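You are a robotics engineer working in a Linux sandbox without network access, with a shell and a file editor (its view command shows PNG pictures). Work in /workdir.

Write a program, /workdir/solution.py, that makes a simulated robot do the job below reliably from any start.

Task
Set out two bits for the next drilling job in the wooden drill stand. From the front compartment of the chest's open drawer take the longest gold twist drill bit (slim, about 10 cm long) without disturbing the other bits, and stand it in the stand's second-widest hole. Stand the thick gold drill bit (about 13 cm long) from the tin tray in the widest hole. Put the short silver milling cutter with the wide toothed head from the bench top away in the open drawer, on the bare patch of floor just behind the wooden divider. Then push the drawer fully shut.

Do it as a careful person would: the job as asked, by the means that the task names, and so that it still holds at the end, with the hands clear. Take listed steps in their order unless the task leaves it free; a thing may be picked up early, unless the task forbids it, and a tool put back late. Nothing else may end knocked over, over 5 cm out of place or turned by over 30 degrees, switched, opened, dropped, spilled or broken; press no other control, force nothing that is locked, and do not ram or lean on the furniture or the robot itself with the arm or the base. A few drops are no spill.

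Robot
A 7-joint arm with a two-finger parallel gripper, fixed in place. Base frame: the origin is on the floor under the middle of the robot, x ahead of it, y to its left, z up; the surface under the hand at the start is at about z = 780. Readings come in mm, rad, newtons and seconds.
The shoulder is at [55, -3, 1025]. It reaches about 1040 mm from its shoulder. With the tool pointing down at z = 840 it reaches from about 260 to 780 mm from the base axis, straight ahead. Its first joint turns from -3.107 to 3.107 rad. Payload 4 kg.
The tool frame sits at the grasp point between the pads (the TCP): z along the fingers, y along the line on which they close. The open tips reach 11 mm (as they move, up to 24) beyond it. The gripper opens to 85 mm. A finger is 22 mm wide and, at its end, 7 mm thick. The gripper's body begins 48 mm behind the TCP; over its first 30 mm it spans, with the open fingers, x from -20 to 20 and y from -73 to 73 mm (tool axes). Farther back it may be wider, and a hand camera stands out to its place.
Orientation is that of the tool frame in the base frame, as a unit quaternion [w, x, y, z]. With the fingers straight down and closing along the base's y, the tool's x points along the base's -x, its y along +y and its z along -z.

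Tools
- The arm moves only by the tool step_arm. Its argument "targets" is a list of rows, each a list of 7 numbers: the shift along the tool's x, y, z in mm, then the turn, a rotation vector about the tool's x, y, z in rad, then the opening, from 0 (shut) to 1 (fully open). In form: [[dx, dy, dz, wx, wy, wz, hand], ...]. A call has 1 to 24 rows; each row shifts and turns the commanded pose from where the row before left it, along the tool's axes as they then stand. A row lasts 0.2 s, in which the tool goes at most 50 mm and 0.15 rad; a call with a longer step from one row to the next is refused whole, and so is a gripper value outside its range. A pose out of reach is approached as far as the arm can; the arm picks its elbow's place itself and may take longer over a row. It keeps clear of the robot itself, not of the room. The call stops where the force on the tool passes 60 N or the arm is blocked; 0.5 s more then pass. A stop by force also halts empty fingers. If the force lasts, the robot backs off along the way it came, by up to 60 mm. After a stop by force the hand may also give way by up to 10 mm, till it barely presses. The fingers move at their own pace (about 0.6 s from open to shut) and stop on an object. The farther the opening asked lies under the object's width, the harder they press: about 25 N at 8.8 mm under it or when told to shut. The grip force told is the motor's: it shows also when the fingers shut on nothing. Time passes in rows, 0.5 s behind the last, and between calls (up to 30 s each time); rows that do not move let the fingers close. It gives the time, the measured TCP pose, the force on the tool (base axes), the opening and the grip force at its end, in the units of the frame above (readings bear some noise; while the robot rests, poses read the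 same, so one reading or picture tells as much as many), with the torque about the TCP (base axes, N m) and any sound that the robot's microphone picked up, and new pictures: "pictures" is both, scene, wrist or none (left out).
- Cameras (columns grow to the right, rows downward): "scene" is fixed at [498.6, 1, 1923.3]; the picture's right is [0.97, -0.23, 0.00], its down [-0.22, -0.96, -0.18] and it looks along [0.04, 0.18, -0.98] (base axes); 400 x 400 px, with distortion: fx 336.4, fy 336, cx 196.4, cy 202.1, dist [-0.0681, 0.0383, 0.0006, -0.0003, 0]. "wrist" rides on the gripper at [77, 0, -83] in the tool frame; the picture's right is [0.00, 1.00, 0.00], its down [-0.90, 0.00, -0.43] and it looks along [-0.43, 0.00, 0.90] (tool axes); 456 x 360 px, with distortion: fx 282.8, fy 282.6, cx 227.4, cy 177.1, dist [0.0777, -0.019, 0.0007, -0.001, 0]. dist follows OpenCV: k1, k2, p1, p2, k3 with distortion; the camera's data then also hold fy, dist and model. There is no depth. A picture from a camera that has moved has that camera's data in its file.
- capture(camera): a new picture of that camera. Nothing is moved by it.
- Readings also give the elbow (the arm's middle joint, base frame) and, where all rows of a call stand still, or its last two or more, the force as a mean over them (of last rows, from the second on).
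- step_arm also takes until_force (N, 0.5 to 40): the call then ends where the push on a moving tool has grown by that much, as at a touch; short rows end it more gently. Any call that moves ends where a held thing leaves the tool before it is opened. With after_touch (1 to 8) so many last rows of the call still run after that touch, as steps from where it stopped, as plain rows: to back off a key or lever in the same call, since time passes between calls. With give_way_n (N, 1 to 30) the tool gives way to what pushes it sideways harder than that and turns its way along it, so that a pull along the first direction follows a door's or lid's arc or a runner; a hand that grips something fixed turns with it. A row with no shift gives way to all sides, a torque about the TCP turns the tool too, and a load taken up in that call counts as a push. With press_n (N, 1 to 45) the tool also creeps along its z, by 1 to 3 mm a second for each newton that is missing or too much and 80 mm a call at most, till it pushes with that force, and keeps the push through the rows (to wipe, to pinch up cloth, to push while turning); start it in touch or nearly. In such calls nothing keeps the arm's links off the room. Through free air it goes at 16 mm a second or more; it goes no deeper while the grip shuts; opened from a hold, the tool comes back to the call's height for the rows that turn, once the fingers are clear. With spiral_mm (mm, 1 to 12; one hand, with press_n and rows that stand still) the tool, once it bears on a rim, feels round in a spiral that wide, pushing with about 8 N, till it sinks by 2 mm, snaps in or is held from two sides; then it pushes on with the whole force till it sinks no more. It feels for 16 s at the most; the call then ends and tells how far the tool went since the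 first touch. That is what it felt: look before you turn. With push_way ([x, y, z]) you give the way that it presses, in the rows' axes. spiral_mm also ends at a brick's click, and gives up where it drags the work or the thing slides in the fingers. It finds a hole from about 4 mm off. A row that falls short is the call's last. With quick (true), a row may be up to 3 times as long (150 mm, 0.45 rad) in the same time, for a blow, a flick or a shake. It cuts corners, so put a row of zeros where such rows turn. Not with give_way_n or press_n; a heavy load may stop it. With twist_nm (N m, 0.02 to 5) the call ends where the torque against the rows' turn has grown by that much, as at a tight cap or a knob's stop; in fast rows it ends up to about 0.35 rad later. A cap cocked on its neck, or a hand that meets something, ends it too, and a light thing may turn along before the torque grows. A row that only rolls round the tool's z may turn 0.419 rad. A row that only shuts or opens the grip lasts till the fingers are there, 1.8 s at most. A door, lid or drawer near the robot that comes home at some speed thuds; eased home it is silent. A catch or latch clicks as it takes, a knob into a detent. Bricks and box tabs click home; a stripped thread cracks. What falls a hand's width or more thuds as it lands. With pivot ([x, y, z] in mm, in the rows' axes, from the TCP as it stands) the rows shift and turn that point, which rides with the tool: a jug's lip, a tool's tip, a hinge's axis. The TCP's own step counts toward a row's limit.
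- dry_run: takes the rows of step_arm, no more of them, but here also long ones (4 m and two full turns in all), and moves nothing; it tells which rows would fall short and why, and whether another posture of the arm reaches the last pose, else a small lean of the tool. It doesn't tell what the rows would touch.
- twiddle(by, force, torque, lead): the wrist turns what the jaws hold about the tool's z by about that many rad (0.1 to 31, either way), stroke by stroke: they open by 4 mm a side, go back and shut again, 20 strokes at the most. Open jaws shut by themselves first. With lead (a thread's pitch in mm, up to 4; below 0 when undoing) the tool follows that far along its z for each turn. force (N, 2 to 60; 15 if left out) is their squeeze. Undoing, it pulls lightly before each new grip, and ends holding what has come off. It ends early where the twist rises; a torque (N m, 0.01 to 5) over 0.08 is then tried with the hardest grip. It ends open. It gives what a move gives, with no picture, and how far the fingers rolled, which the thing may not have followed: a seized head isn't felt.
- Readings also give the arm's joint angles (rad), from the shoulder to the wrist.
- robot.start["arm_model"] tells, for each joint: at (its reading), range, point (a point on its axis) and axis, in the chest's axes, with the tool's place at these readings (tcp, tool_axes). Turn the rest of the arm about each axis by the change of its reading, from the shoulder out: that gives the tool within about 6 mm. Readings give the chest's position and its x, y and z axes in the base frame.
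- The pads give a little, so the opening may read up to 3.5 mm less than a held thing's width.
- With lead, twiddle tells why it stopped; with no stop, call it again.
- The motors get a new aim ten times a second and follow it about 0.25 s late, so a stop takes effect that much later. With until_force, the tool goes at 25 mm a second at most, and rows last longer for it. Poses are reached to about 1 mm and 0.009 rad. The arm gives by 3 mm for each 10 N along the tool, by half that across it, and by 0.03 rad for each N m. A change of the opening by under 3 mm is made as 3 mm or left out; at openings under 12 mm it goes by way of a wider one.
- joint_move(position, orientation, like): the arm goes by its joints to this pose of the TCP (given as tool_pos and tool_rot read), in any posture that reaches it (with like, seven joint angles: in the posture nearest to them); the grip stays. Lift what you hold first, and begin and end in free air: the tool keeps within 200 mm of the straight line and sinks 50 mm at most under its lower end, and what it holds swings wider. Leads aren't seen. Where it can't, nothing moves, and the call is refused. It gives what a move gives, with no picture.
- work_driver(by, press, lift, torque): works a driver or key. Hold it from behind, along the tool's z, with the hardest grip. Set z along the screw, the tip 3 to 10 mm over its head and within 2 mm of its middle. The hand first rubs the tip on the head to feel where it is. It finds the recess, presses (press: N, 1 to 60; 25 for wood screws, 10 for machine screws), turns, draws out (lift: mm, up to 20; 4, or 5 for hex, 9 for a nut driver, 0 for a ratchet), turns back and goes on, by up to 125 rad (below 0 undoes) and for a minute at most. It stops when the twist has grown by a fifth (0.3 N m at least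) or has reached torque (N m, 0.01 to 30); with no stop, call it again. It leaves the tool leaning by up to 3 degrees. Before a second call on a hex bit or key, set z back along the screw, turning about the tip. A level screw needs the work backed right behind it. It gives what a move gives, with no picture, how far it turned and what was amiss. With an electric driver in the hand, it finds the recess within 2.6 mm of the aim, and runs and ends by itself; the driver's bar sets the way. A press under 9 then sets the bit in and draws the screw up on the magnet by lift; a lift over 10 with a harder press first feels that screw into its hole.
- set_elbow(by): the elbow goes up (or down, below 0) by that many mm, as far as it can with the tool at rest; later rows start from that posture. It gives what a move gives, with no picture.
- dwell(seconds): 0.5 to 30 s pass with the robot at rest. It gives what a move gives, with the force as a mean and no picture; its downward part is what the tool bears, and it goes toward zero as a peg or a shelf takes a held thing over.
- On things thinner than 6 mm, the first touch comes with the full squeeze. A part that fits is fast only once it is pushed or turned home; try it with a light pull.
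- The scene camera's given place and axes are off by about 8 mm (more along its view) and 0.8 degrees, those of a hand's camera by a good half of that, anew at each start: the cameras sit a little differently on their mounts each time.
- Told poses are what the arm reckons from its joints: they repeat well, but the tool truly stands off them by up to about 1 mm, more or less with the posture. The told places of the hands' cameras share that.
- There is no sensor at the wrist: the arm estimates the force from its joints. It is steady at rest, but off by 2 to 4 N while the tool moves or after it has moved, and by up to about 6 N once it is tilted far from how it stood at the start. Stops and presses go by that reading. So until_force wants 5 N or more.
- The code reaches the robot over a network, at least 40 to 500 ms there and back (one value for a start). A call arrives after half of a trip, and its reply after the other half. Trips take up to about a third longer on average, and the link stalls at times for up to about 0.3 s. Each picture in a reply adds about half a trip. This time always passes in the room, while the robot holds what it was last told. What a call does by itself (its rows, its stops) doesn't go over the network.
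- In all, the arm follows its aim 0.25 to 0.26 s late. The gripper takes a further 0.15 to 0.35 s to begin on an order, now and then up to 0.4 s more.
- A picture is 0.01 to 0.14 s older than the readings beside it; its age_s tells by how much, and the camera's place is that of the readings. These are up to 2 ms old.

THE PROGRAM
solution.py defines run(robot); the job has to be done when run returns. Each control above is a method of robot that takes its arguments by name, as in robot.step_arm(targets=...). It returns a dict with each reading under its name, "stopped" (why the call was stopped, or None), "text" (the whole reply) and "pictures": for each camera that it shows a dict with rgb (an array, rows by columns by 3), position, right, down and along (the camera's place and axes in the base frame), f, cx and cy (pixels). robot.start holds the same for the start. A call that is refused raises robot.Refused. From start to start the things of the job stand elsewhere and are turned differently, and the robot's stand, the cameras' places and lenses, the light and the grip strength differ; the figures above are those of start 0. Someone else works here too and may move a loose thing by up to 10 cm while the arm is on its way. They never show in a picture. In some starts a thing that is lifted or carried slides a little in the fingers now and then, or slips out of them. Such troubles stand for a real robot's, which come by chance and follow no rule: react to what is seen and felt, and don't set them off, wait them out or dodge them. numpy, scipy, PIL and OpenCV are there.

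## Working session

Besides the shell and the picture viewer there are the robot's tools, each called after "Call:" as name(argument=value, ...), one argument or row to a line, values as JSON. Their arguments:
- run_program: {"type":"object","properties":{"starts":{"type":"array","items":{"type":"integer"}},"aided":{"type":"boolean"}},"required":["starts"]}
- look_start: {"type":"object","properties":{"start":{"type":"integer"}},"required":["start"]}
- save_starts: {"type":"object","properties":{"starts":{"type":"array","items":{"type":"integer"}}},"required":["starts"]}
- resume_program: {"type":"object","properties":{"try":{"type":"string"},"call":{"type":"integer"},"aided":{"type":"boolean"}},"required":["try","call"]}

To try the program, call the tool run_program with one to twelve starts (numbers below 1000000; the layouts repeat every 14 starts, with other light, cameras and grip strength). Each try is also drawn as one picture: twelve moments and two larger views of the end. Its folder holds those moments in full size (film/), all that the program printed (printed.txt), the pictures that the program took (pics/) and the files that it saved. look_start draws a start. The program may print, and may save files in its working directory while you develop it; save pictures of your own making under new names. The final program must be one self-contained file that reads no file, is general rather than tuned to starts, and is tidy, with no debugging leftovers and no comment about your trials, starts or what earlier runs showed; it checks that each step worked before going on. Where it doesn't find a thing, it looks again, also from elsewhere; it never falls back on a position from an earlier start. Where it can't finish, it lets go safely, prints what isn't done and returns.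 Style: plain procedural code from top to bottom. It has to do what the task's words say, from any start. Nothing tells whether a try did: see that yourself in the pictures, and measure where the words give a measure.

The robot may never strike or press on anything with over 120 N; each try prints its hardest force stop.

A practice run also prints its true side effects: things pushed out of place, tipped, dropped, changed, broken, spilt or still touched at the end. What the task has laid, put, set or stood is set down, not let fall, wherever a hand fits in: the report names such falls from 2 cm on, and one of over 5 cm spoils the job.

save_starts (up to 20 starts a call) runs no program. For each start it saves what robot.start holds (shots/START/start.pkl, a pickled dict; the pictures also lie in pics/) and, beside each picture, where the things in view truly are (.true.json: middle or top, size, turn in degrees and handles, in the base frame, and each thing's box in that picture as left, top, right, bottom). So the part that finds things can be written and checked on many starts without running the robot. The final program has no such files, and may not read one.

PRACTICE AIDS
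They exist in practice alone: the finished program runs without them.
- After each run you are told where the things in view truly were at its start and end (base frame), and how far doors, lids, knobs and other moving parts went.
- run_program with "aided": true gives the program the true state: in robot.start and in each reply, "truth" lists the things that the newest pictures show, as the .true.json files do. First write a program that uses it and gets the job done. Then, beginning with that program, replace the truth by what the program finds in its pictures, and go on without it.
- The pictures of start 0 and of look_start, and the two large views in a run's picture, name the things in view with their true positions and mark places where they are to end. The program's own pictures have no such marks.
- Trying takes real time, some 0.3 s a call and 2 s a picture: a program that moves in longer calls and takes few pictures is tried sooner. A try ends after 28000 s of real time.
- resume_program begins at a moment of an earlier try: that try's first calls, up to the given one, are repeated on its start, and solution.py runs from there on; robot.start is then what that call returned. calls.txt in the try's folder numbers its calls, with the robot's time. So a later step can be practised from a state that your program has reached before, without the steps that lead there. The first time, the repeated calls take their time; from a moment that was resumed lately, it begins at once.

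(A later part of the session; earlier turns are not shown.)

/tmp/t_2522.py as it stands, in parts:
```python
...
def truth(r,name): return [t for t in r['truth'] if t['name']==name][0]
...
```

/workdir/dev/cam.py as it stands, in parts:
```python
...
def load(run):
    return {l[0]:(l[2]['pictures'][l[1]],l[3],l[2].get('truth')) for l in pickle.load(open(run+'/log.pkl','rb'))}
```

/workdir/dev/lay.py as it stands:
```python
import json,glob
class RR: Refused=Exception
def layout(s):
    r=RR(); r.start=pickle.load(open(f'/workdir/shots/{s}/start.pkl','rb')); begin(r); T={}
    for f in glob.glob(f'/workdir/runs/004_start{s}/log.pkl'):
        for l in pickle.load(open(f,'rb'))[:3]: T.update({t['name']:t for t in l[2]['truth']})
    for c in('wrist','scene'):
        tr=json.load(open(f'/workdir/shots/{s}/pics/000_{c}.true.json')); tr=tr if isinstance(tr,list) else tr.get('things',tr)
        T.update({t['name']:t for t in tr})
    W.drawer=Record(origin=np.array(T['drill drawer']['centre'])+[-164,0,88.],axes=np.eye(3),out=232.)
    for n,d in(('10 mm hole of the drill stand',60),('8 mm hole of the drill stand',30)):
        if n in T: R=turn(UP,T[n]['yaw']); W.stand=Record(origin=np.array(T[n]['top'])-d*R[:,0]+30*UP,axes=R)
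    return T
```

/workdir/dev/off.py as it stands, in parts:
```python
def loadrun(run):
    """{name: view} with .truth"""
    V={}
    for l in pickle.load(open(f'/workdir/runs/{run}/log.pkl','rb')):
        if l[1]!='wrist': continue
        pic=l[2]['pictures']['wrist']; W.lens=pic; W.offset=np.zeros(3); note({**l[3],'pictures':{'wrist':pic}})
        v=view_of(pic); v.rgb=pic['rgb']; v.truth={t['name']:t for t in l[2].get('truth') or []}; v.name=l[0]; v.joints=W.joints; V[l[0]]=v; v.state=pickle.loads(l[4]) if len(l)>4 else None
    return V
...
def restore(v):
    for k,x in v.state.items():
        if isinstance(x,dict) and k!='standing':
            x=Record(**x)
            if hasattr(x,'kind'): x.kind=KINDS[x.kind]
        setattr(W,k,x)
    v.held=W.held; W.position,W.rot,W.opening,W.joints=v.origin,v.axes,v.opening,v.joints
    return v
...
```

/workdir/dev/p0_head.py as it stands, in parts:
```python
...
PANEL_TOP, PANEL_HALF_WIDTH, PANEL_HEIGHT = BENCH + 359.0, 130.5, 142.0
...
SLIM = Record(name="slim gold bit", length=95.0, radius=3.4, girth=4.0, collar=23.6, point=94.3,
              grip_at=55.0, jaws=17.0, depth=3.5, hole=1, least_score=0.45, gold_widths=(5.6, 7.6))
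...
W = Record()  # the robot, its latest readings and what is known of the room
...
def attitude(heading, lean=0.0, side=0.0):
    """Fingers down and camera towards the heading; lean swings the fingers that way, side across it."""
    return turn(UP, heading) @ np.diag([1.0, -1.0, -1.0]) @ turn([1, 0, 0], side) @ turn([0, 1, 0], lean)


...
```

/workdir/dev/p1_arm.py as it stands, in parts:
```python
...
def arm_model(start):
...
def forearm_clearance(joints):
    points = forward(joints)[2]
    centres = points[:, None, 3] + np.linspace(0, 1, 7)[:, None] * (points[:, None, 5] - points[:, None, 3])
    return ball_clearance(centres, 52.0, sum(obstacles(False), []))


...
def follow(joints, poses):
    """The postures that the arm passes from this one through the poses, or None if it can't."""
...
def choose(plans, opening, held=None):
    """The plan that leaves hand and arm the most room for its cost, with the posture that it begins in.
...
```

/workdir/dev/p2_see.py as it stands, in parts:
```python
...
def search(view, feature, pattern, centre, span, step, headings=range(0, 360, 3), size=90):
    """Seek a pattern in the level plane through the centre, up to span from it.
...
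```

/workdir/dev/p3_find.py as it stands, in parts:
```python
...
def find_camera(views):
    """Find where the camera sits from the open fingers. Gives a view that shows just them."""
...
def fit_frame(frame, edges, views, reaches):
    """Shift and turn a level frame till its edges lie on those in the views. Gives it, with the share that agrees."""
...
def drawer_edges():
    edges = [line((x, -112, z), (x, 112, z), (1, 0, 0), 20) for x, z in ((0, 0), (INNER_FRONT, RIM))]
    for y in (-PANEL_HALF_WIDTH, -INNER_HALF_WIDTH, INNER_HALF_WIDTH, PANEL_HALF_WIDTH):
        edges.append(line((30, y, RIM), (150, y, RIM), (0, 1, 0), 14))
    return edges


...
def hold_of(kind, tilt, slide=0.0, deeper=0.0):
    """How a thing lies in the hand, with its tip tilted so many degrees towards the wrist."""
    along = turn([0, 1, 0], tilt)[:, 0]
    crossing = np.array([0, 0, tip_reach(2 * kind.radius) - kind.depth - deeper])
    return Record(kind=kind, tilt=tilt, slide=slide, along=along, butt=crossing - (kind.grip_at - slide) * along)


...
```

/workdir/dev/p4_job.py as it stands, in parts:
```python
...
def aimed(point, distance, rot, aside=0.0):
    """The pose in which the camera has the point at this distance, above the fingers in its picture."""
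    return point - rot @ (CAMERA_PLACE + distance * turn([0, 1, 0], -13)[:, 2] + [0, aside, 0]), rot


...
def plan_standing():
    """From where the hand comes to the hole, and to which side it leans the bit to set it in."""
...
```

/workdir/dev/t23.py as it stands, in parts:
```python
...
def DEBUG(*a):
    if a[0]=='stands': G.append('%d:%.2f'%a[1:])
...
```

```bash
cd /workdir/dev; cat p4_job.py
```

```text
# ---------------------------------------------------------------- looking round

def go_to(poses):
    """Go to the best of these poses in free air; the earlier ones are preferred."""
    plans = [Record(poses=[pose], cost=0.3 * i + 4 * edge_risk(pose[0][0])) for i, pose in enumerate(poses)]
    travel(choose(plans, W.opening, W.held).joints)


def aimed(point, distance, rot, aside=0.0):
    """The pose in which the camera has the point at this distance, above the fingers in its picture."""
    return point - rot @ (CAMERA_PLACE + distance * turn([0, 1, 0], -13)[:, 2] + [0, aside, 0]), rot


def bench_view(y):
    """A picture of the bench from high above."""
    go_to([(np.array([380.0, y, z]), attitude(0, 35)) for z in (1330.0, 1270.0, 1210.0)])
    return look()


def drawer_view(x, y, z, lean):
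    go_to([(to_base(W.drawer, (x - back, y, z + back)), W.drawer.axes @ attitude(0, lean)) for back in (0, 20, 40)])
    return look()


def low_view(x, y):
    """A picture of the bench round that place."""
    go_to([aimed(np.array([x, y, BENCH]), distance, attitude(0, lean)) for distance in (340, 380, 450) for lean in (22, 30, 15)])
    return look()


def tour(stops):
    """Yield a picture per stop (a function that takes one, and its arguments), save where the arm can't get."""
    for take_view, *arguments in stops:
        try:
            yield take_view(*arguments)
        except Failed:
            continue


def survey():
    """Look over the bench; find how the camera sits, and the drawer. Gives the pictures."""
    first = postures(np.array([380.0, 150.0, 1330.0]), attitude(0, 35))[0]
    if not (jump(first) or jump((W.joints + first) / 2) and jump(first)):
        travel(first)
    views = [bench_view(y) for y in (-80, 150, 380)]
    find_camera(views)
    for more in (265, 35, 495, -195, None):
        found = max((search(view, brightness, drawer_pattern, np.array([520, view.origin[1], PANEL_TOP]), 200, 1.5, range(-16, 17), 145)
                     for view in views), key=lambda frame: frame.score)
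        drawer, share = fit_frame(found, drawer_edges(), views, (4, 2))
        DEBUG('drawer', round(found.score, 2), drawer.origin, round(share, 2), W.mount)
        if found.score > 0.15 and share > 0.5:
            break
        if more is None:
            raise Failed("the open drawer is not to be found")
        views.append(bench_view(more))
    W.drawer = Record(origin=drawer.origin, axes=drawer.axes, out=160.0)
    inside = [drawer_view(25, 70, 130, 45), drawer_view(35, -50, 105, 42)]
    drawer, _ = fit_frame(drawer, drawer_edges(), inside, (6, 3, 2))
    W.drawer = Record(origin=drawer.origin, axes=drawer.axes, out=160.0)
    W.drawer.out = measure_out(inside)
    DEBUG('drawer', W.drawer.origin, heading_of(W.drawer.axes[:, 0]), W.drawer.out)
    return views, inside


def spot_stand(view, centre, span, step):
    """Seek the stand in a picture and note where it is. Tells whether it was found."""
    found = search(view, brightness, stand_pattern, np.r_[centre[:2], BENCH + STAND_HEIGHT], span, step)
    if found.score < 0.25:
        return False
    stand, share = fit_frame(found, stand_edges(), [view], (4, 2, 1.5))
    DEBUG('stand', round(found.score, 2), stand.origin, round(heading_of(stand.axes[:, 0]), 1), round(share, 2))
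    if share > 0.7:
        W.stand = stand
    return share > 0.7


def seek_stand(views):
    """Find the stand in the pictures at hand, or else in new ones."""
    fresh = tour((bench_view, y) for y in (380, 490, 265, 150, -80, -300))
    if not any(spot_stand(view, np.array([450, view.origin[1]]), 350, 2.5) for view in itertools.chain(views, fresh)):
        raise Failed("the drill stand is not to be found")


def seek_patch(views):
    """Find the bare patch in the drawer in the pictures at hand, or else in new ones."""
    fresh = tour((drawer_view, 70, y, 70, 32) for y in (-30, 30))
    for view in itertools.chain(views, fresh):
        W.patch = find_patch(view)
        if W.patch is not None:
            return
    raise Failed("there is no bare patch behind the divider")


def spot(kind, view):
    """Seek the thing in a picture: in the drawer if the camera is close above that, else on the bench."""
    x, y, z = to_local(W.drawer, view.origin)
    if x > -20 and abs(y) < 100 and z < 180:
        return recognise(kind, view, to_base(W.drawer, (110, 0, FLOOR + 10)), 140)
    step = 2.0 if view.origin[2] > BENCH + 400 else 1.25
    return recognise(kind, view, np.array([view.origin[0] + 60, view.origin[1], BENCH + kind.radius + 2]), 180 * step, step)


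def fresh_views(kind, near):
    """New pictures of the bench and of the drawer's inside, those of the nearest places first."""
    front, middle = W.drawer.origin[:2]
    places = [(-70, -60), (-70, 180), (-70, -280), (-70, 400), (110, -320), (110, 320)] + ([] if kind is CUTTER else [(80, 0)])
    places.sort(key=lambda place: np.linalg.norm(place - to_local(W.drawer, near)[:2]))
    close = [(low_view, front + x, middle + y) if y else (drawer_view, 65, 0, 60, 28) for x, y in places]
    return tour(close + [(bench_view, middle + y) for y in (0, -300, 300)] + close[:2])


def sightings(kind, views, near):
    """The places where the thing seems to lie: in the pictures at hand, then in new ones."""
    return filter(None, (spot(kind, view) for view in itertools.chain(views, fresh_views(kind, near))))


# ---------------------------------------------------------------- taking and laying down

def approach(thing, style):
    """Poses from free air down to the one in which the fingers hold the thing where it lies.

    The style tells how the hand stands, and how it shifts and leans back on its way up.
    """
    point = to_base(thing, (thing.kind.grip_at - thing.kind.length / 2, 0, 0))
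    heading, poses = heading_of(thing.axes[:, 0]) + style.about, []
    for height in (165, 110, 65, 25, 0):
        share = max(height - 25, 0) / 140
        rot = attitude(heading, style.lean + share * style.unlean, style.side)
        poses.append((point + height * UP + share * style.shift - (tip_reach(2 * thing.kind.radius) - thing.kind.depth) * rot[:, 2], rot))
    return poses


def approaches(thing, stances):
    """Plans to reach the thing in the stances (about, lean, side, cost)."""
    if not in_drawer(thing.origin):
        ways = itertools.product((0, -40, -80), (0,), (0, 12, 24))
    elif to_local(W.drawer, thing.origin)[0] > W.drawer.out - 100:
        ways = itertools.product((-40, -70, -100), (0, -30, 30), (0, 10, 20))
    else:
        ways = itertools.product((0, -25, 25), (0, -30, 30), (0, 10, 20))
    ways = [(W.drawer.axes @ (x, y, 0), unlean) for x, y, unlean in ways]
    styles = [Record(about=about, lean=lean, side=side, shift=shift, unlean=unlean, cost=cost + 0.01 * np.abs(shift).sum() + 0.03 * unlean)
              for about, lean, side, cost in stances for shift, unlean in ways]
    return [Record(poses=approach(thing, style), cost=style.cost, style=style) for style in styles]


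def hold_in(thing, style):
    """How the thing will lie in the hand when it is taken in this style."""
    held = hold_of(thing.kind, np.degrees(np.arcsin(thing.axes[2, 0])) * (-1 if style.about else 1) - style.lean)
    if style.about:
        held.butt, held.along = held.butt + 2 * thing.kind.grip_at * held.along, -held.along
    return held


def frames(pose, thing):
    """Whether the camera has both ends of the thing well within its picture in this pose."""
    ends = to_base(thing, [(s * (thing.kind.length / 2 + 12), 0, 0) for s in (-1, 1)])
    return (np.abs(project(Record(origin=pose[0], axes=pose[1]), ends) - (228, 150)) < (200, 140)).all()


def plan_taking(thing):
    if thing.kind is CUTTER:
        stances = [(about, lean, side, 0.3 * abs(lean) + 0.3 * abs(side))
                   for about in (0, 180) for lean in (0, -6, -12, -20) for side in (0, -6, 6, -12, 12)]
    else:  # the camera goes to the tip, and the hand leans that way, so that it later sees past the butt
        stances = [(0, lean, side, 0.3 * abs(lean + 10) + 0.5 * abs(side)) for lean in (-10, -5, -16) for side in (0, -10, 10)]
    plans = [plan for plan in approaches(thing, stances) if frames(plan.poses[0], thing)]
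    if not plans:
        raise NoRoom("the hand cannot see it from above")
    return choose(plans, thing.kind.jaws, hold_in(thing, plans[0].style))


def side_views(pose, reach):
    """Pictures from both sides of the pose, as far from it as there is room."""
    views = []
    for s in (-1, 1):
        for distance in np.arange(reach, -1, -10):
            aside = (pose[0] + s * distance * pose[1][:, 1], pose[1])
            if hand_clearance(*between([pose, aside]), W.opening, None, True) > 12 and follow(W.joints, [aside]) is not None:
                glide(*aside)
                views.append(look())
                break
    glide(*pose)
    return views


def lower(position, rot, force=6.0, speed=20.0):
    """Go gently to the pose. Tells whether a touch ended the move."""
    return move(position, rot, speed, until_force=force)


def come_over(thing):
    """Go over the thing and find it again from there. Gives its frame and the style in which to take it."""
    for _ in range(4):
        plan = plan_taking(thing)
        DEBUG('plan', vars(plan.style), round(plan.room), plan.joints)
        travel(plan.joints)
        seen = recognise(thing.kind, look(), thing.origin, 130)
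        if seen is None:
            raise Failed(f"the {thing.kind.name} is not where it seemed to be")
        if np.linalg.norm(seen.origin - thing.origin) < 10 and seen.axes[:, 0] @ thing.axes[:, 0] > 0.985:
            return seen, plan.style
        thing = seen
    raise Failed(f"the {thing.kind.name} keeps moving")


def last_look(thing):
    """With the fingers just above the thing, see that it still lies there, and exactly where."""
    kind, view = thing.kind, look()
    seen = match(kind, view, thing.origin, 12, 0.6, heading_of(thing.axes[:, 0]) + np.arange(-12, 13, 2))
    DEBUG('last look', seen.score, to_local(thing, seen.origin), heading_of(thing.axes.T @ seen.axes[:, 0]))
    if seen.score < kind.least_score / 2 or abs(to_local(thing, seen.origin)[1]) > 5:
        raise Failed(f"the {kind.name} has been moved")
    return thing if kind is CUTTER else fit_bit(thing, [view])


def take(thing):
    """Look closely at the thing, grip it and lift it out into free air."""
    kind = thing.kind
    set_opening(kind.jaws)
    thing, style = come_over(thing)
    W.way_out = approach(thing, style)
    if kind is not CUTTER:
        thing = fit_bit(thing, side_views(W.way_out[0], 80))
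        W.way_out = approach(thing, style)
    glide_through(W.way_out[1:4], 100)
    thing = last_look(thing)
    TRUE(thing)
    W.way_out = approach(thing, style)
    position, rot = W.way_out[-1]
    glide(position + 12 * UP, rot, 60)
    if lower(position - (0 if in_drawer(position) else 7) * UP, rot):
        DEBUG('touched', W.position - position)
        glide(W.position + 0.7 * UP, rot)
    set_opening(0)
    DEBUG('grip', W.position - position, W.opening)
    if not holding(kind):
        set_opening(kind.jaws)
        raise Failed(f"the fingers missed the {kind.name}")
    W.held, W.source = hold_in(thing, style), thing
    W.gripped_tilt = W.held.tilt
    leave()


def leave():
    """Go back up the way that led down."""
    higher = [pose for pose in W.way_out[::-1] if pose[0][2] > W.position[2] + 8]
    if higher:
        glide(*higher[0], 50)
        glide_through(higher, 120)
    W.way_out = []


def plan_laying(places):
    about, plans = 180 if W.held.along[0] < 0 else 0, []
    for place in places:
        plans += approaches(place, [(about, -W.held.tilt, side, 0.15 * abs(side) + place.cost) for side in (0, -13, 13, -17, 17, -21, 21)])
    return choose(plans, 2 * W.held.kind.radius + 7, W.held)


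def lay(places):
    """Set the held thing down in one of these frames, let go and leave."""
    kind, plan = W.held.kind, plan_laying(places)
    DEBUG('lay', vars(plan.style), round(plan.room), plan.joints, heading_of(plan.poses[-1][1][:, 0]))
    travel(plan.joints)
    W.way_out = plan.poses
    glide_through(plan.poses[1:4], 100)
    position, rot = plan.poses[-1]
    if not lower(position - 8 * UP, rot):
        raise Failed(f"the {kind.name} did not come down as expected")
    DEBUG('laid', W.position - position)
    glide(W.position + 0.7 * UP)
    set_opening(2 * kind.radius + 7)
    W.held = None
    leave()


# ---------------------------------------------------------------- standing a bit in its hole

def upright(heading, butt, lean=0.0):
    """The pose that holds the bit upright with its butt at that point, or leans it so many degrees to the left."""
    rot = turn(level(heading), -lean) @ attitude(heading, 90 - W.held.tilt)
    return butt - rot @ W.held.butt, rot


def butt_now():
    return W.position + W.rot @ W.held.butt


def rest_spot(heading):
    """From the hole to a plain spot of the stand's top beside it, on the side of the hand."""
    across = W.stand.axes[:, 1]
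    return -14 * across * (1 if across @ level(heading) > 0 else -1)


def plan_standing():
    """From where the hand comes to the hole, and to which side it leans the bit to set it in."""
    hole, plans = to_base(W.stand, hole_place(W.held.kind.hole)), []
    for heading, lean in itertools.product(range(-120, 160, 5), (-ENTRY_LEAN, ENTRY_LEAN)):
        ahead, spot = level(heading), hole + rest_spot(heading)
        before = (hole + 110 * UP, hole + 20 * UP + 14 * ahead, 2 * hole - spot + 20 * UP - 10 * ahead, spot, hole + 15 * UP)
        after = (hole, hole - HOLE_DEPTH * UP, hole - 20 * UP - 45 * ahead, hole + 40 * UP - 55 * ahead)
        poses = [upright(heading, butt) for butt in before] + [upright(heading, hole, lean)] + [upright(heading, butt) for butt in after]
        plans.append(Record(poses=poses, cost=0.2 * max(abs(heading) - 30, 0), heading=heading, lean=lean))
    return choose(plans, 2 * W.held.kind.radius + 3)


def stand_view(heading):
    """A picture of the stand from about that heading, in which it lies beside the fingers."""
    go_to([aimed(W.stand.origin, 320, attitude(heading + veer, lean), aside)
           for lean in (40, 30, 50, 20) for veer in (0, -20, 20) for aside in (-100, 100)])
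    return look()


def check_stand():
    """Look at the bit in the hand and at the stand. Tells whether that was found."""
    view = stand_view(plan_standing().heading)
    W.held, _ = fit_hold(gold_rows(view))
    return spot_stand(view, W.stand.origin, 130, 1.5)


def hover(heading, point, row):
    """A picture with the upright bit a little above the stand, in which a point of its top shows in that row."""
    poses = [upright(heading, point + 20 * UP + ahead * level(heading)) for ahead in range(-30, 36)]
    glide(*min(poses, key=lambda pose: abs(project(Record(origin=pose[0], axes=pose[1]), point)[1] - row)), 100)
    return look()


def sight_hole(heading, hole):
    """Find the hole, which is expected at this place, past the butt of the bit."""
    return measure_hole(hover(heading, hole, max(339, mark_rows(W.held)[2] + 14)), W.held.kind.hole, hole)


def feel_hold(heading, hole):
    """Find exactly where the butt of the bit is: see it against the stand's top, then set it on that."""
    collar, tip, butt = mark_rows(W.held)
    spot = hole + rest_spot(heading)
    view = hover(heading, 2 * hole - spot, butt + 2)
    seen_collar, seen_tip = gold_rows(view)
    seen_butt = butt_row(view, butt + seen_collar - collar)
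    glide(*upright(heading, spot + 15 * UP))
    if not lower(*upright(heading, spot - 12 * UP), speed=10):
        raise Failed("the bit did not meet the stand")
    # Wood behind the tip can pass for gold, so the tip's earlier row gets its chance too.
    fits = [fit_hold([seen_collar, row, seen_butt], W.position[2] - hole[2]) for row in (seen_tip, tip)]
    held, misfit = min(fits, key=lambda fit: fit[1])
    glide(W.position + 10 * UP, speed=40)
    if misfit > 4:
        raise Failed("the bit has shifted in the fingers")
    W.held = held


def enter_hole(heading, lean, hole):
    """Dip the edge of the leaning bit's butt into the hole, hook the rim and straighten it. Tells whether it is in."""
    kind, way = W.held.kind, np.sign(lean) * level(heading + 90)
    start = hole - 0.46 * kind.radius * way
    for _ in range(4):  # the joints stick a little: come down again till the butt is on its line
        glide_through([upright(heading, start + height * UP, lean) for height in (10, 4)], 30)
        if np.linalg.norm((butt_now() - start)[:2]) < 0.5:
            break
    DEBUG('over', _, butt_now() - start)
    lower(W.position - 6 * UP, W.rot, 5, 10)
    start, play = butt_now(), HOLE_RADII[kind.hole] - kind.radius
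    steps = ((2.7, 0.2, lean), (3.4, -1.3, lean), (3.9, -2.5, lean / 2), (4.2, -4.5, 0))
    move_through([upright(heading, start + (on + play) * way + up * UP, slant) for on, up, slant in steps], 10, until_force=10)
    DEBUG('entered', start - hole, butt_now() - hole, W.stopped)
    return butt_now()[2] < hole[2] - 2.5


def sink(heading, top):
    """Lower the bit to the bottom of its hole. Where it binds, rock it on to the side where it gives."""
    rock, deepest, rocks = 0.0, -np.inf, [0.0]
    while rocks and deepest < HOLE_DEPTH - 3:
        swing = rocks.pop(0) - rock
        if swing:
            pivot, rot = butt_now() + (top - butt_now()[2]) / 2 * UP, turn(level(heading + 90), swing)
            move(pivot + rot @ (W.position - pivot), rot @ W.rot)
        rock += swing
        lower(W.position - (butt_now()[2] - top + HOLE_DEPTH + 4) * UP, W.rot, 7, 15)
        DEBUG('depth', rock, top - butt_now()[2], W.force)
        if top - butt_now()[2] > deepest + 0.8:
            deepest, way = top - butt_now()[2], 1 if swing > 0 else -1
            rocks = [rock + way * more for more in (1.5, -1.5, 3.0, -3.0, 0.0) if abs(rock + way * more) < 10]
    return deepest


def stand_bit(kind):
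    """Stand the held bit in its hole, let go and see that it stands."""
    if not check_stand():
        seek_stand([])
        if not check_stand():
            raise Failed("the drill stand is not to be made out")
    plan = plan_standing()
    DEBUG('standing', plan.heading, plan.lean, round(plan.room), plan.joints)
    heading, ahead = plan.heading, level(plan.heading)
    travel(plan.joints)
    W.way_out = plan.poses[:2]
    hole = sight_hole(heading, to_base(W.stand, hole_place(kind.hole)))
    feel_hold(heading, hole)
    for shift in (0.0, 1.2, -1.2):
        hole = sight_hole(heading, hole)
        if enter_hole(heading, plan.lean, hole + shift * ahead):
            break
        glide(W.position + 12 * UP, speed=30)
    else:
        raise Failed("the bit does not find its hole")
    sink(heading, hole[2])
    hole = np.r_[butt_now()[:2], hole[2]]
    set_opening(2 * kind.radius + 5.5)
    W.held, W.standing[kind.hole] = None, kind.length - HOLE_DEPTH
    here, rot = W.position, W.rot
    glide(here - 45 * ahead + 10 * UP, rot, 60)
    view = look()
    glide_through([(here - 55 * ahead + 70 * UP, rot), (here - 55 * ahead + 110 * UP, rot)], 120)
    W.way_out = []
    if not stands(view, kind, hole):
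        raise Failed("the bit does not stand in its hole")


def is_standing(kind):
    """Look from above whether the bit stands in its hole."""
    W.standing[kind.hole] = kind.length - HOLE_DEPTH
    view = stand_view(0)
    if spot_stand(view, W.stand.origin, 130, 1.5) and stands(view, kind, to_base(W.stand, hole_place(kind.hole))):
        return True
    del W.standing[kind.hole]
    return False


# ---------------------------------------------------------------- the cutter and the drawer

def put_away():
    """Lay the held cutter on the bare patch behind the divider."""
    patch = to_base(W.drawer, W.patch + 8 * UP)
    lay([Record(kind=CUTTER, origin=patch, axes=W.drawer.axes @ turn(UP, heading + veer), cost=0.1 * abs(veer))
         for heading in (90, -90) for veer in (0, -25, 25)])
    if not patch_is_covered(drawer_view(70, 0, 70, 32)):
        raise Failed("the cutter does not lie on the patch")


def pushing(depth, heading):
    """The pose in which the edge of the shut fingertips is where the panel is when pushed in by so much.

    The hand leans farther back as it nears the chest, to keep clear of the handle above.
    """
    rot = W.drawer.axes @ attitude(heading, 42 + 20 * max(depth, 0) / W.drawer.out)
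    return to_base(W.drawer, (depth, 0, -20)) - rot @ (FINGER_HALF_WIDTH, 0, tip_reach(0)), rot


def pushed_in():
    return to_local(W.drawer, W.position + W.rot @ (FINGER_HALF_WIDTH, 0, tip_reach(0)))[0]


def shut_drawer():
    """Push the drawer home with the shut fingers on its panel, above the handle."""
    set_opening(0)
    out = W.drawer.out
    plan = choose([Record(poses=[pushing(depth, heading) for depth in (-55, -20)], heading=heading, cost=0.2 * abs(heading + 15))
                   for heading in (-15, 0, -30, 15)], 0.0)
    DEBUG('push', plan.heading, plan.room, plan.joints)
    travel(plan.joints)
    glide(*plan.poses[1], 60)
    for depth, speed, force in ((out - 16, 25, 40), (out + 15, 4, 25), (out + 20, 8, 40), (out + 20, 8, None)):
        stopped = move(*pushing(depth, plan.heading), speed, **({"until_force": force} if force else {}))
        DEBUG('pushed', depth, stopped, pushed_in(), W.force, W.joints)
        shut = stopped and pushed_in() > out - 11
        if shut:
            break
    glide(*pushing(pushed_in() - 70, plan.heading), 60)
    if not shut:
        raise Failed("the drawer does not go fully in")


# ---------------------------------------------------------------- the job

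def recover():
    """After a step has failed, see whether the hand still holds its thing, and go back into free air."""
    if W.held is not None:
        set_opening(0)
        if not holding(W.held.kind):
            W.held = None
    leave()


def is_in_place(kind):
    return patch_is_covered(drawer_view(70, -25, 70, 32)) if kind is CUTTER else is_standing(kind)


def fetch_and_place(kind, views, near):
    """Find the thing, take it and put it in its place; after a mishap, go on from how things then are."""
    seen, W.source = sightings(kind, views, near), None
    for _ in range(9):
        thing = W.held or next(seen, None)
        if thing is None:
            raise Failed(f"the {kind.name} is not to be found")
        try:
            if W.held is None:
                take(thing)
            return put_away() if kind is CUTTER else stand_bit(kind)
        except Failed as failure:
            print(f"Trying again: {failure}.")
            where = W.position
            recover()
            if W.source is not None and W.held is None:  # it was in the hand, so the old pictures no longer hold
                if is_in_place(kind):
                    return
                seen, W.source = sightings(kind, [], where), None
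    raise Failed(f"no try with the {kind.name} worked")


def let_go():
    """Put back what the hand still holds."""
    try:
        recover()
        if W.held is not None:
            lay([Record(**vars(W.source), cost=0.0)])
    except (Failed, W.robot.Refused) as failure:
        print(f"The hand could not get clear: {failure}.")


def run(robot):
    W.robot, W.arm, W.lens = robot, arm_model(robot.start), robot.start["pictures"]["wrist"]
    W.offset, W.mount, W.hand = np.zeros(3), np.zeros(6), 1.0
    W.held = W.drawer = W.stand = None
    W.standing, W.way_out = {3: 57.0, 4: 46.0}, []
    note(robot.start)
    undone = ["stand the slim bit", "stand the thick bit", "put the cutter away", "shut the drawer"]
    try:
        bench_views, drawer_views = survey()
        seek_stand(bench_views[::-1])
        seek_patch(drawer_views[::-1])
        for kind, views, near in ((SLIM, drawer_views, (80, 0, 0)), (THICK, bench_views, (100, -300, 0)), (CUTTER, [], (-100, -50, 0))):
            fetch_and_place(kind, views, to_base(W.drawer, near))
            undone.pop(0)
        shut_drawer()
        print("Done.")
    except (Failed, robot.Refused) as failure:
        let_go()
        print(f"Stopped because {failure}. Not done: {', '.join(undone)}.")
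```

```bash
cd /workdir/dev; cat dbg.py x3.py x2.py off.py o.sh build.sh sum.py show.py; ls ../runs | tail -30
```

```text
# ---- DEV
import pickle, time, sys, traceback
np.set_printoptions(precision=2, suppress=True, linewidth=200)
LOG=[]; TR={}; NOW=[0]
def DEBUG(*a): print('%5.0f'%NOW[0],*[round(float(x),2) if isinstance(x,(float,np.floating)) else x for x in a])
_note=note
def note(reply):
    NOW[0]=reply['time']
    for t in reply.get('truth') or []: TR[t['name']]=t
    r=_note(reply)
    if reply['stopped'] and 'as was asked' not in reply['stopped']: DEBUG('STOP',reply['stopped'][:120],W.position)
    for line in reply.get('text','').split('\n'):
        if 'sound' in line.lower() or 'heard' in line.lower(): DEBUG('SOUND',line[:120])
    return r
_look=look
def look():
    r=note(W.robot.step_arm(targets=still_rows(3),pictures='wrist')); f=sys._getframe(1)
    name='%02d_%s'%(len(LOG),f.f_code.co_name); v=view_of(r['pictures']['wrist']); v.name=name
    state={k:getattr(W,k,None) for k in('held','drawer','stand','mount')}; state['standing']=dict(W.standing)
    LOG.append((name,'wrist',{'pictures':r['pictures'],'truth':r.get('truth')},{k:v for k,v in r.items() if k!='pictures'},pickle.dumps({k:{a:b for a,b in vars(x).items() if a!='kind'}|({'kind':x.kind.name} if hasattr(x,'kind') else {}) if isinstance(x,Record) else x for k,x in state.items()})))
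    return v
NAMES={'slim gold bit':'6.8 mm twist drill bit','thick gold bit':'used 10 mm twist drill bit','milling cutter':'T-slot mill'}
def TRUE(thing):
    t=TR.get(NAMES[thing.kind.name])
    if t: DEBUG('true',t['centre'],t['yaw'],'in found frame',to_local(thing,t['centre']),(t['yaw']-heading_of(thing.axes[:,0])+180)%360-180)
def SWEEP(): list(fresh_views(THICK,W.position))
def begin(robot):
    W.robot=robot; W.offset=np.zeros(3); W.hand=1.0; W.held=None; W.drawer=None; W.stand=None; W.standing={3:57,4:46}; W.arm=arm_model(robot.start); W.mount=np.zeros(6)
    W.lens=(robot.start.get('pictures') or {}).get('wrist') or robot.capture(camera='wrist')['pictures']['wrist']
    for i in range(8): note(robot.start)
_run=run
def run(robot):
    out=sys.stdout; sys.stdout=open('debug.txt','w')
    try: _run(robot)
    except Exception: traceback.print_exc(file=sys.stdout)
    finally:
        pickle.dump(LOG,open('log.pkl','wb')); sys.stdout.close(); sys.stdout=out
        print(''.join(l for l in open('debug.txt') if not l.startswith(' '))[-400:])

# ---- DEV: drop each thing once
_run0=_run
def _run(robot):
    rng=np.random.default_rng(int(robot.start['pictures']['wrist']['rgb'].sum())); due={k:int(rng.choice([rng.integers(3,14),rng.integers(14,45)])) for k in NAMES}; DEBUG('due',due)
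    class R:
        Refused=robot.Refused
        def step_arm(self,targets,**k):
            n=W.held.kind.name if W.held is not None else None
            if n in due and np.abs(np.array(targets)[:,:6]).max()>0:
                if due[n]<=len(targets):
                    i=due.pop(n); robot.step_arm(targets=targets[:i]+[[0]*6+[0.3]]*3)
                    r=robot.step_arm(targets=[[0]*7]*4,pictures='both'); r['stopped']='dropped'; r['pictures']={}
                    print('DROP',n,r['tool_pos'],[t['centre'] for t in r['truth'] if t['name']==NAMES[n]]); return r
                due[n]-=len(targets)
            return robot.step_arm(targets=targets,**k)
        def __getattr__(self,n): return getattr(robot,n)
    _run0(R())

def _run(robot):
    begin(robot); W.drawer=Record(origin=np.array([523.,150,1139]),axes=np.eye(3),out=234.); W.stand=Record(origin=np.array([444.,399,820]),axes=turn(UP,-150))
    real=robot.step_arm
    class R:
        Refused=robot.Refused
        def step_arm(self,**k):
            r=real(**k); DEBUG(len(k['targets']),r['tool_pos'],r['joint angles'],r['stopped'],[l for l in r['text'].split('\n') if l.split(':')[0] not in r][:3],[x for x in r if x not in robot.start]); return r
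        def __getattr__(self,n): return getattr(robot,n)
    W.robot=R()
    p=np.array([453,150-520,BENCH]); plan=choose([Record(poses=[aimed(p,340,attitude(0,22))],cost=0)],W.opening); DEBUG(plan.joints,plan.poses[0][0],route(W.joints,plan.joints))
    travel(plan.joints)
def loadrun(run):
    """{name: view} with .truth"""
    V={}
    for l in pickle.load(open(f'/workdir/runs/{run}/log.pkl','rb')):
        if l[1]!='wrist': continue
        pic=l[2]['pictures']['wrist']; W.lens=pic; W.offset=np.zeros(3); note({**l[3],'pictures':{'wrist':pic}})
        v=view_of(pic); v.rgb=pic['rgb']; v.truth={t['name']:t for t in l[2].get('truth') or []}; v.name=l[0]; v.joints=W.joints; V[l[0]]=v; v.state=pickle.loads(l[4]) if len(l)>4 else None
    return V
def show(ims,cols=3,sc=1,name='tmp'):
    ims=[cv2.resize(np.ascontiguousarray(i if i.ndim==3 else np.dstack([i]*3)).clip(0,255).astype(np.uint8),None,fx=sc,fy=sc,interpolation=cv2.INTER_CUBIC) for i in ims]
    h=max(i.shape[0] for i in ims); w=max(i.shape[1] for i in ims); ims=[cv2.copyMakeBorder(i,0,h-i.shape[0],0,w-i.shape[1],0) for i in ims]
    while len(ims)%cols: ims.append(ims[0]*0)
    cv2.imwrite(f'/workdir/dev/{name}.png',np.vstack([np.hstack(ims[i:i+cols]) for i in range(0,len(ims),cols)])[...,::-1])
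def overlay(v,pts,sc=2,col=(255,0,255),im=None):
    if im is None: im=cv2.resize(v.rgb,None,fx=sc,fy=sc,interpolation=cv2.INTER_CUBIC)
    for p in project(v,np.array(pts,float).reshape(-1,3)): cv2.circle(im,tuple(np.round((p+.5)*sc-.5).astype(int).tolist()),1,col,-1)
    return im
def truecor(s):
    c=pickle.load(open('/workdir/dev/cor2.pkl','rb'))[s]; return np.r_[CAMERA_AXES@c[:3],c[3:6]]
W.mount=np.zeros(6); W.held=None; W.drawer=None

KINDS={k.name:k for k in (SLIM,THICK,CUTTER)}
def restore(v):
    for k,x in v.state.items():
        if isinstance(x,dict) and k!='standing':
            x=Record(**x)
            if hasattr(x,'kind'): x.kind=KINDS[x.kind]
        setattr(W,k,x)
    v.held=W.held; W.position,W.rot,W.opening,W.joints=v.origin,v.axes,v.opening,v.joints
    return v
def limit(poses,opening,held):
    tcp,tool=between(poses); walls,floors=obstacles(True); out=[]
    for nm,balls,boxes in (('hand',hand_balls(opening),walls+floors),('tip',tip_balls(opening,held),walls)):
        for b in boxes:
            r=min((ball_clearance(tcp[i][None]+tool[i]@bl[:3],bl[3],[b]),i,tuple(bl.round().tolist())) for i in range(len(tcp)) for bl in balls)
            out.append((round(float(r[0]),1),nm,r[1],r[2],np.array(b[1]).tolist()))
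    return sorted(out)[:3]
#!/bin/bash
# offline: o.sh script.py
cd /workdir/dev; cat p[0-8]_*.py dbg.py lay.py off.py $1 > /tmp/t_$$.py; cd ..; shift; python3 /tmp/t_$$.py "$@"
#!/bin/bash
# usage: build.sh parts...   -> solution.py
cd /workdir/dev; cat "$@" > ../solution.py; python3 -m py_compile ../solution.py && wc -l ../solution.py
import sys,re,glob,pickle
keys=sys.argv[2].split(',') if len(sys.argv)>2 else None
for d in sorted(glob.glob(f'/workdir/runs/{sys.argv[1]}*'),key=lambda d:(d.split('_start')[0],int(d.split('start')[1]))):
    L=open(d+'/debug.txt').read().replace('np.float64','').replace('array','').split('\n')
    out=[]
    for l in L:
        b=re.sub(r'\s+',' ',l[6:] if l.startswith(' ') else l).strip().replace('[ ','[')
        if not b: continue
        if keys is None or any(b.startswith(k) for k in keys) or not l.startswith(' '): out.append(b[:int(sys.argv[3]) if len(sys.argv)>3 else 90])
    print(d.split('/')[-1],' | '.join(out))
import sys; sys.path.insert(0,'/workdir/dev')
from cam import *
# show.py run scale cols names...
L=load(sys.argv[1]); sc=float(sys.argv[2]); cols=int(sys.argv[3]); names=sys.argv[4:] or list(L)
ims=[]
for n in names:
    im=cv2.resize(L[n][0]['rgb'][...,::-1],None,fx=sc,fy=sc,interpolation=cv2.INTER_CUBIC if sc>1 else cv2.INTER_AREA).copy(); cv2.putText(im,n,(4,14),0,.5,(0,255,0),1); ims.append(im)
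while len(ims)%cols: ims.append(ims[0]*0)
cv2.imwrite('/workdir/dev/tmp.png',np.vstack([np.hstack(ims[i:i+cols]) for i in range(0,len(ims),cols)]))
027_start13
027_start5
027_start6
027_start7
027_start8
027_start9
028_start8
029_start11
029_start12
029_start13
029_start5
029_start6
029_start7
029_start8
029_start9
030_start100
030_start101
030_start102
030_start103
030_start104
030_start105
030_start106
030_start107
030_start108
030_start8
031_start0
031_start1
031_start2
031_start3
031_start7
```

```bash
cd /workdir; cat runs/031_start0/debug.txt | cut -c1-220 | tail -70; ls runs/031_start0 runs/031_start0/film; tail -30 runs/031_start0/calls.txt | cut -c1-200
```

```text
   41    gold 6.25 90.0
   41    shank [(0.61, 1.75), (0.55, 1.22)]
   48 fit 2 [-0.02  0.27 -1.07  0.92 -1.08  4.2 ] 0.7
   52 last look 0.74 [-3.6   0.    0.07] 0.0
   52 fit 1 [-0.36  0.03  0.   -1.04  0.    3.53] 0.66
   52 true [556.0, 261.0, 1015.0] -42.0 in found frame [-1.42 -0.73  1.11] 0.13
   56 grip [-0.17  0.14  0.2 ] 6.8
DROP slim gold bit [301.8, 597.0, 993.1] [[436.0, 534.0, 783.0]]
   67 STOP dropped [302.75 597.18 993.18]
Trying again: the slim gold bit slipped out.
   72 stand 0.68 [397.22 443.13 820.  ] -77.2 0.97
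   72 stands 20 0.0
   76 recognise slim gold bit 0.54 [440.12 533.04 785.4 ]
   76    gold 5.75 70.0
   76    shank [(0.54, 1.07), (0.54, 0.08)]
   79 plan {'about': 0, 'lean': -5, 'side': 10, 'shift': array([-80.  ,   0.17,   0.  ]), 'unlean': 0, 'cost': np.float64(7.301691451836439)} 8 [1.12 1.   0.   0.5  0.1  1.81 1.63]
   86 recognise slim gold bit 0.61 [437.88 533.06 785.4 ]
   86    gold 5.5 71.0
   86 recognise slim gold bit 0.08 [389.76 514.68 785.4 ]
Trying again: the slim gold bit is not where it seemed to be.
   95 recognise slim gold bit 0.6 [419.2  540.73 785.4 ]
   95    gold 6.5 69.0
   95    shank [(0.6, 0.07), (0.59, 1.76)]
   96 plan {'about': 0, 'lean': -5, 'side': 10, 'shift': array([-80.  ,   0.17,   0.  ]), 'unlean': 0, 'cost': np.float64(7.301691451836439)} 6 [1.12 0.99 0.   0.51 0.09 1.81 1.57]
  104 recognise slim gold bit 0.64 [437.35 533.73 785.4 ]
  104    gold 5.5 71.0
  104 recognise slim gold bit 0.08 [389.35 514.79 785.4 ]
Trying again: the slim gold bit is not where it seemed to be.
  112 recognise slim gold bit 0.15 [438.04 533.83 785.4 ]
  119 recognise slim gold bit 0.19 [200.78 -90.74 785.4 ]
  124 recognise slim gold bit 0.55 [ 555.97  311.86 1015.  ]
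  124    gold 4.75 75.0
  124 recognise slim gold bit 0.31 [ 604.33  227.19 1015.  ]
  132 recognise slim gold bit 0.17 [191.35 130.88 785.4 ]
  137 recognise slim gold bit 0.63 [ 590.28 -152.24  785.4 ]
  137    gold 7.0 82.0
  137 recognise slim gold bit 0.14 [603.46 -93.5  785.4 ]
  144 recognise slim gold bit 0.42 [ 592.21 -153.03  785.4 ]
  150 recognise slim gold bit 0.37 [ 587.87 -119.29  785.4 ]
  157 recognise slim gold bit 0.23 [707.93 322.81 785.4 ]
  161 recognise slim gold bit 0.56 [420.73 541.69 785.4 ]
  161    gold 6.0 70.0
  161    shank [(0.56, 0.06), (0.54, 1.04)]
  163 plan {'about': 0, 'lean': -5, 'side': 10, 'shift': array([-80.  ,   0.17,   0.  ]), 'unlean': 0, 'cost': np.float64(7.301691451836439)} 8 [1.12 1.   0.   0.51 0.1  1.81 1.63]
  171 recognise slim gold bit 0.63 [437.08 533.43 785.4 ]
  171    gold 5.5 71.0
  171 recognise slim gold bit 0.08 [390.06 514.16 785.4 ]
Trying again: the slim gold bit is not where it seemed to be.
  180 recognise slim gold bit 0.6 [419.62 540.91 785.4 ]
  180    gold 6.5 68.0
  180    shank [(0.6, 0.06), (0.6, 1.71)]
  181 plan {'about': 0, 'lean': -5, 'side': 10, 'shift': array([-80.  ,   0.17,   0.  ]), 'unlean': 0, 'cost': np.float64(7.301691451836439)} 6 [1.12 1.   0.   0.51 0.09 1.81 1.57]
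  189 recognise slim gold bit 0.63 [437.45 534.07 785.4 ]
  189    gold 5.75 70.0
  189    shank [(0.63, 0.75), (0.57, 0.05)]
  195 fit 2 [ 0.66  0.14 -2.23 -1.95  1.98  3.05] 0.73
  199 last look 0.78 [-3.6   0.   -0.12] 0.0
  199 fit 1 [-0.42 -0.32  0.    0.42  0.    3.47] 0.7
  199 true [436.0, 534.0, 783.0] 154.0 in found frame [ 1.05  0.84 -0.15] -0.47
  202 touched [-0.07  1.1   2.22]
  204 grip [-0.37 -0.2   2.32] 6.4
Trying again: the arm has no room there.
Trying again: the arm has no room there.
Trying again: the arm has no room there.
Trying again: the arm has no room there.
Trying again: the arm has no room there.
  216 lay {'about': 0, 'lean': np.float64(-3.023249412917888), 'side': 13, 'shift': array([-80.  ,   0.17,   0.  ]), 'unlean': 0, 'cost': np.float64(2.7516914518364395)} 8 [1.1  1.1  0.   0.3  0.06 1.97 1.62] 155.15
  221 STOP stopped in row 8: the force on the tool passed its limit at 60 N (the readings are from after the stop); the commanded p [430.98 541.8  806.7 ]
The hand could not get clear: the slim gold bit slipped out.
Stopped because no try with the slim gold bit worked. Not done: stand the slim bit, stand the thick bit, put the cutter away, shut the drawer.
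runs/031_start0:
calls.txt
debug.txt
film
film.png
log.pkl
pics
printed.txt
solution.py

runs/031_start0/film:
00_0s.png
01_22s.png
02_36s.png
03_54s.png
04_66s.png
05_79s.png
06_93s.png
07_117s.png
08_131s.png
09_169s.png
10_188s.png
11_221s.png
74 171.3 s step_arm
75 177.5 s step_arm
76 178.3 s set_elbow
77 179.5 s step_arm
78 181.3 s step_arm
79 186.6 s step_arm
80 188.0 s set_elbow
81 189.2 s step_arm
82 190.7 s step_arm
83 191.9 s step_arm
84 193.3 s step_arm
85 194.4 s step_arm
86 195.3 s step_arm
87 197.9 s step_arm
88 199.0 s step_arm
89 200.1 s step_arm
90 201.8 s step_arm
91 202.6 s step_arm
92 204.1 s step_arm
93 205.2 s step_arm
94 207.6 s step_arm
95 209.0 s step_arm
96 210.4 s step_arm
97 211.8 s step_arm
98 213.2 s step_arm
99 214.6 s step_arm
100 215.7 s step_arm
101 216.9 s step_arm
102 219.4 s step_arm
103 221.4 s step_arm
```

View /workdir/runs/031_start0/film.png

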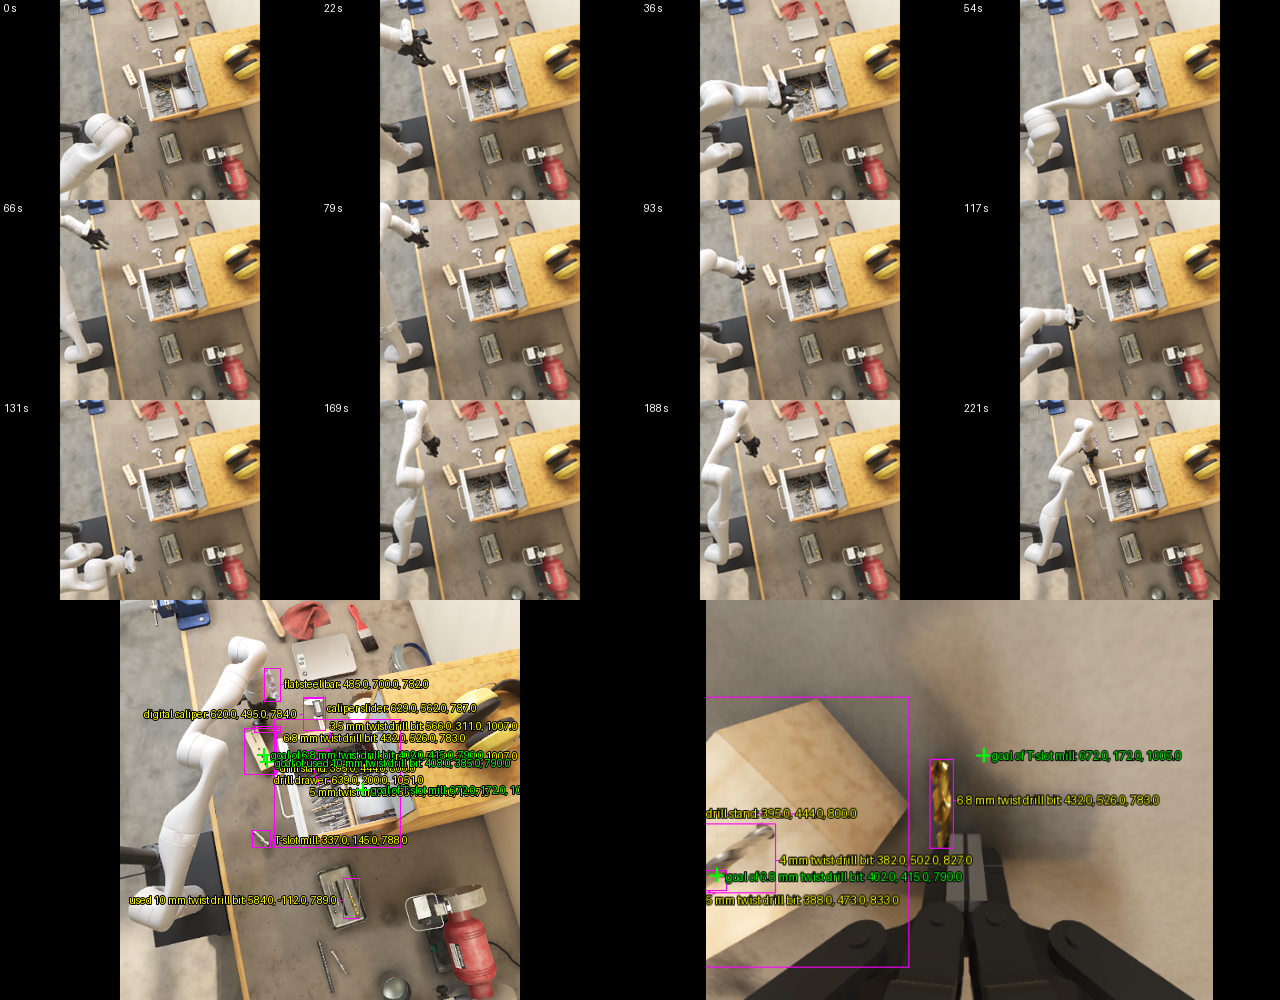

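```bash
cd /workdir; cat > dev/t.py <<'E'
import glob
for run in ['031_start1','030_start107','024_start1','031_start0','030_start100']:
    V=loadrun(run); vs=[v for n,v in V.items() if 'bench_view' in n][:3]
    W.drawer=None; W.held=None; find_camera(vs)
    found = max((search(view, brightness, drawer_pattern, np.array([520, view.origin[1], PANEL_TOP]), 200, 1.5, range(-16, 17), 145) for view in vs), key=lambda frame: frame.score)
    print(run, round(found.score,2), found.origin, [t['centre'] for v in vs for n,t in v.truth.items() if n=='drill drawer'][:1])
    print('  all',fit_frame(found, drawer_edges(), vs, (4, 2))[1], [ (lambda r:(r[0].origin.round(1),round(r[1],2)))(fit_frame(found, drawer_edges(), [v], (4, 2))) for v in vs])
    ins=[v for n,v in V.items() if 'drawer_view' in n][:2]
    if ins:
        d,_=fit_frame(found, drawer_edges(), vs, (4, 2)); W.drawer=Record(origin=d.origin,axes=d.axes,out=160.)
        print('  inside',fit_frame(d, drawer_edges(), ins, (6,3,2)))
E
dev/o.sh t.py; head -20 runs/031_start1/debug.txt | cut -c1-200
```

```text
031_start1 0.23 [ 466.21  248.14 1139.  ] [[639.0, 250.0, 1051.0]]
  all 0.41935483870967744 [(array([ 468. ,  249.5, 1139. ]), np.float64(0.73)), (array([ 470.6,  248.2, 1139. ]), np.float64(0.81)), (array([ 466.8,  253.5, 1139. ]), np.float64(0.18))]
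030_start107 0.26 [ 467.83  246.7  1139.  ] [[639.0, 250.0, 1051.0]]
  all 0.5108695652173914 [(array([ 465.2,  249.3, 1139. ]), np.float64(0.64)), (array([ 470.9,  246.8, 1139. ]), np.float64(0.85)), (array([ 472.2,  248.2, 1139. ]), np.float64(0.96))]
  inside (namespace(origin=array([ 472.06,  247.88, 1139.  ]), axes=array([[ 1.,  0.,  0.],
       [-0.,  1.,  0.],
       [ 0.,  0.,  1.]])), np.float64(0.7619047619047619))
024_start1 0.23 [ 466.18  246.64 1139.  ] [[639.0, 250.0, 1051.0]]
  all 0.3054187192118227 [(array([ 464.5,  249.6, 1139. ]), np.float64(0.58)), (array([ 470.8,  248.4, 1139. ]), np.float64(0.7)), (array([ 467.2,  248.2, 1139. ]), np.float64(0.23))]
  inside (namespace(origin=array([ 472.36,  248.57, 1139.  ]), axes=array([[ 1., -0.,  0.],
       [ 0.,  1.,  0.],
       [ 0.,  0.,  1.]])), np.float64(0.78125))
031_start0 0.34 [ 473.5  197.9 1139. ] [[639.0, 200.0, 1051.0]]
  all 0.8461538461538461 [(array([ 475.8,  200.5, 1139. ]), np.float64(0.79)), (array([ 475.5,  199.8, 1139. ]), np.float64(0.85)), (array([ 475. ,  199.2, 1139. ]), np.float64(0.93))]
  inside (namespace(origin=array([ 474.91,  199.45, 1139.  ]), axes=array([[ 1.,  0.,  0.],
       [-0.,  1.,  0.],
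       [ 0.,  0.,  1.]])), np.float64(0.8306451612903226))
030_start100 0.3 [ 470.5   198.06 1139.  ] [[639.0, 200.0, 1051.0]]
  all 0.8156424581005587 [(array([ 472.5,  200. , 1139. ]), np.float64(0.74)), (array([ 472.1,  199.1, 1139. ]), np.float64(0.84)), (array([ 472. ,  198.9, 1139. ]), np.float64(0.86))]
  inside (namespace(origin=array([ 471.65,  199.32, 1139.  ]), axes=array([[ 1., -0.,  0.],
       [ 0.,  1.,  0.],
       [ 0.,  0.,  1.]])), np.float64(0.7931034482758621))
    0 due {'slim gold bit': 38, 'thick gold bit': 16, 'milling cutter': 43}
   26 drawer 0.23 [ 469.21  250.03 1139.  ] 0.42 [ 1.56  0.28  0.94  0.03  0.21 -0.16]
   30 drawer 0.29 [ 471.41  249.48 1139.  ] 0.41 [ 1.56  0.28  0.94  0.03  0.21 -0.16]
   35 drawer 0.29 [ 471.01  249.86 1139.  ] 0.44 [ 1.56  0.28  0.94  0.03  0.21 -0.16]
   42 drawer 0.29 [ 471.07  249.97 1139.  ] 0.46 [ 1.56  0.28  0.94  0.03  0.21 -0.16]
   51 drawer 0.29 [ 471.07  249.97 1139.  ] 0.46 [ 1.56  0.28  0.94  0.03  0.21 -0.16]
Stopped because the open drawer is not to be found. Not done: stand the slim bit, stand the thick bit, put the cutter away, shut the drawer.
```

```bash
cd /workdir; python3 - <<'E'
import re
p='dev/p4_job.py'; s=open(p).read()
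s=s.replace("""        drawer, share = fit_frame(found, drawer_edges(), views, (4, 2))
        DEBUG('drawer', round""","""        drawer, share = max((fit_frame(found, drawer_edges(), [view], (4, 2)) for view in views), key=lambda fit: fit[1])
        DEBUG('drawer', round""")
open(p,'w').write(s)
E
cat > dev/t.py <<'E'
V=loadrun('031_start0'); print(list(V)[-6:])
W.arm=arm_model(pickle.load(open('/workdir/shots/0/start.pkl','rb')))
v=restore(list(V.values())[-1]); W.joints=np.array([1.12,1.,0.,0.51,0.09,1.81,1.57])
for tilt in (3,5,7,10):
    W.held=hold_of(SLIM,tilt)
    try: p=plan_standing(); print(tilt,p.heading,p.lean,p.room,p.joints, forearm_clearance(follow(p.joints,p.poses)))
    except Failed as e: print(tilt,e)
    try: stand=choose([Record(poses=[aimed(W.stand.origin,320,attitude(0,40),100)],cost=0)],6.4,W.held); print('view ok')
    except Failed as e: print('view',e)
E
dev/o.sh t.py
```

```text
['23_come_over', '24_low_view', '25_come_over', '26_side_views', '27_side_views', '28_last_look']
3 the arm has no room there
view ok
5 -20 15.0 2.390691988632284 [ 1.5   0.95  0.    1.56  1.29  1.66 -2.54] 29.878365271900293
view ok
7 -15 15.0 6.640152952567519 [ 1.51  0.89  0.    1.67  1.33  1.58 -2.58] 41.34107733620533
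view ok
10 -10 15.0 11.7841503891758 [ 1.52  0.82  0.    1.77  1.38  1.48 -2.6 ] 58.44353640939619
view ok
```

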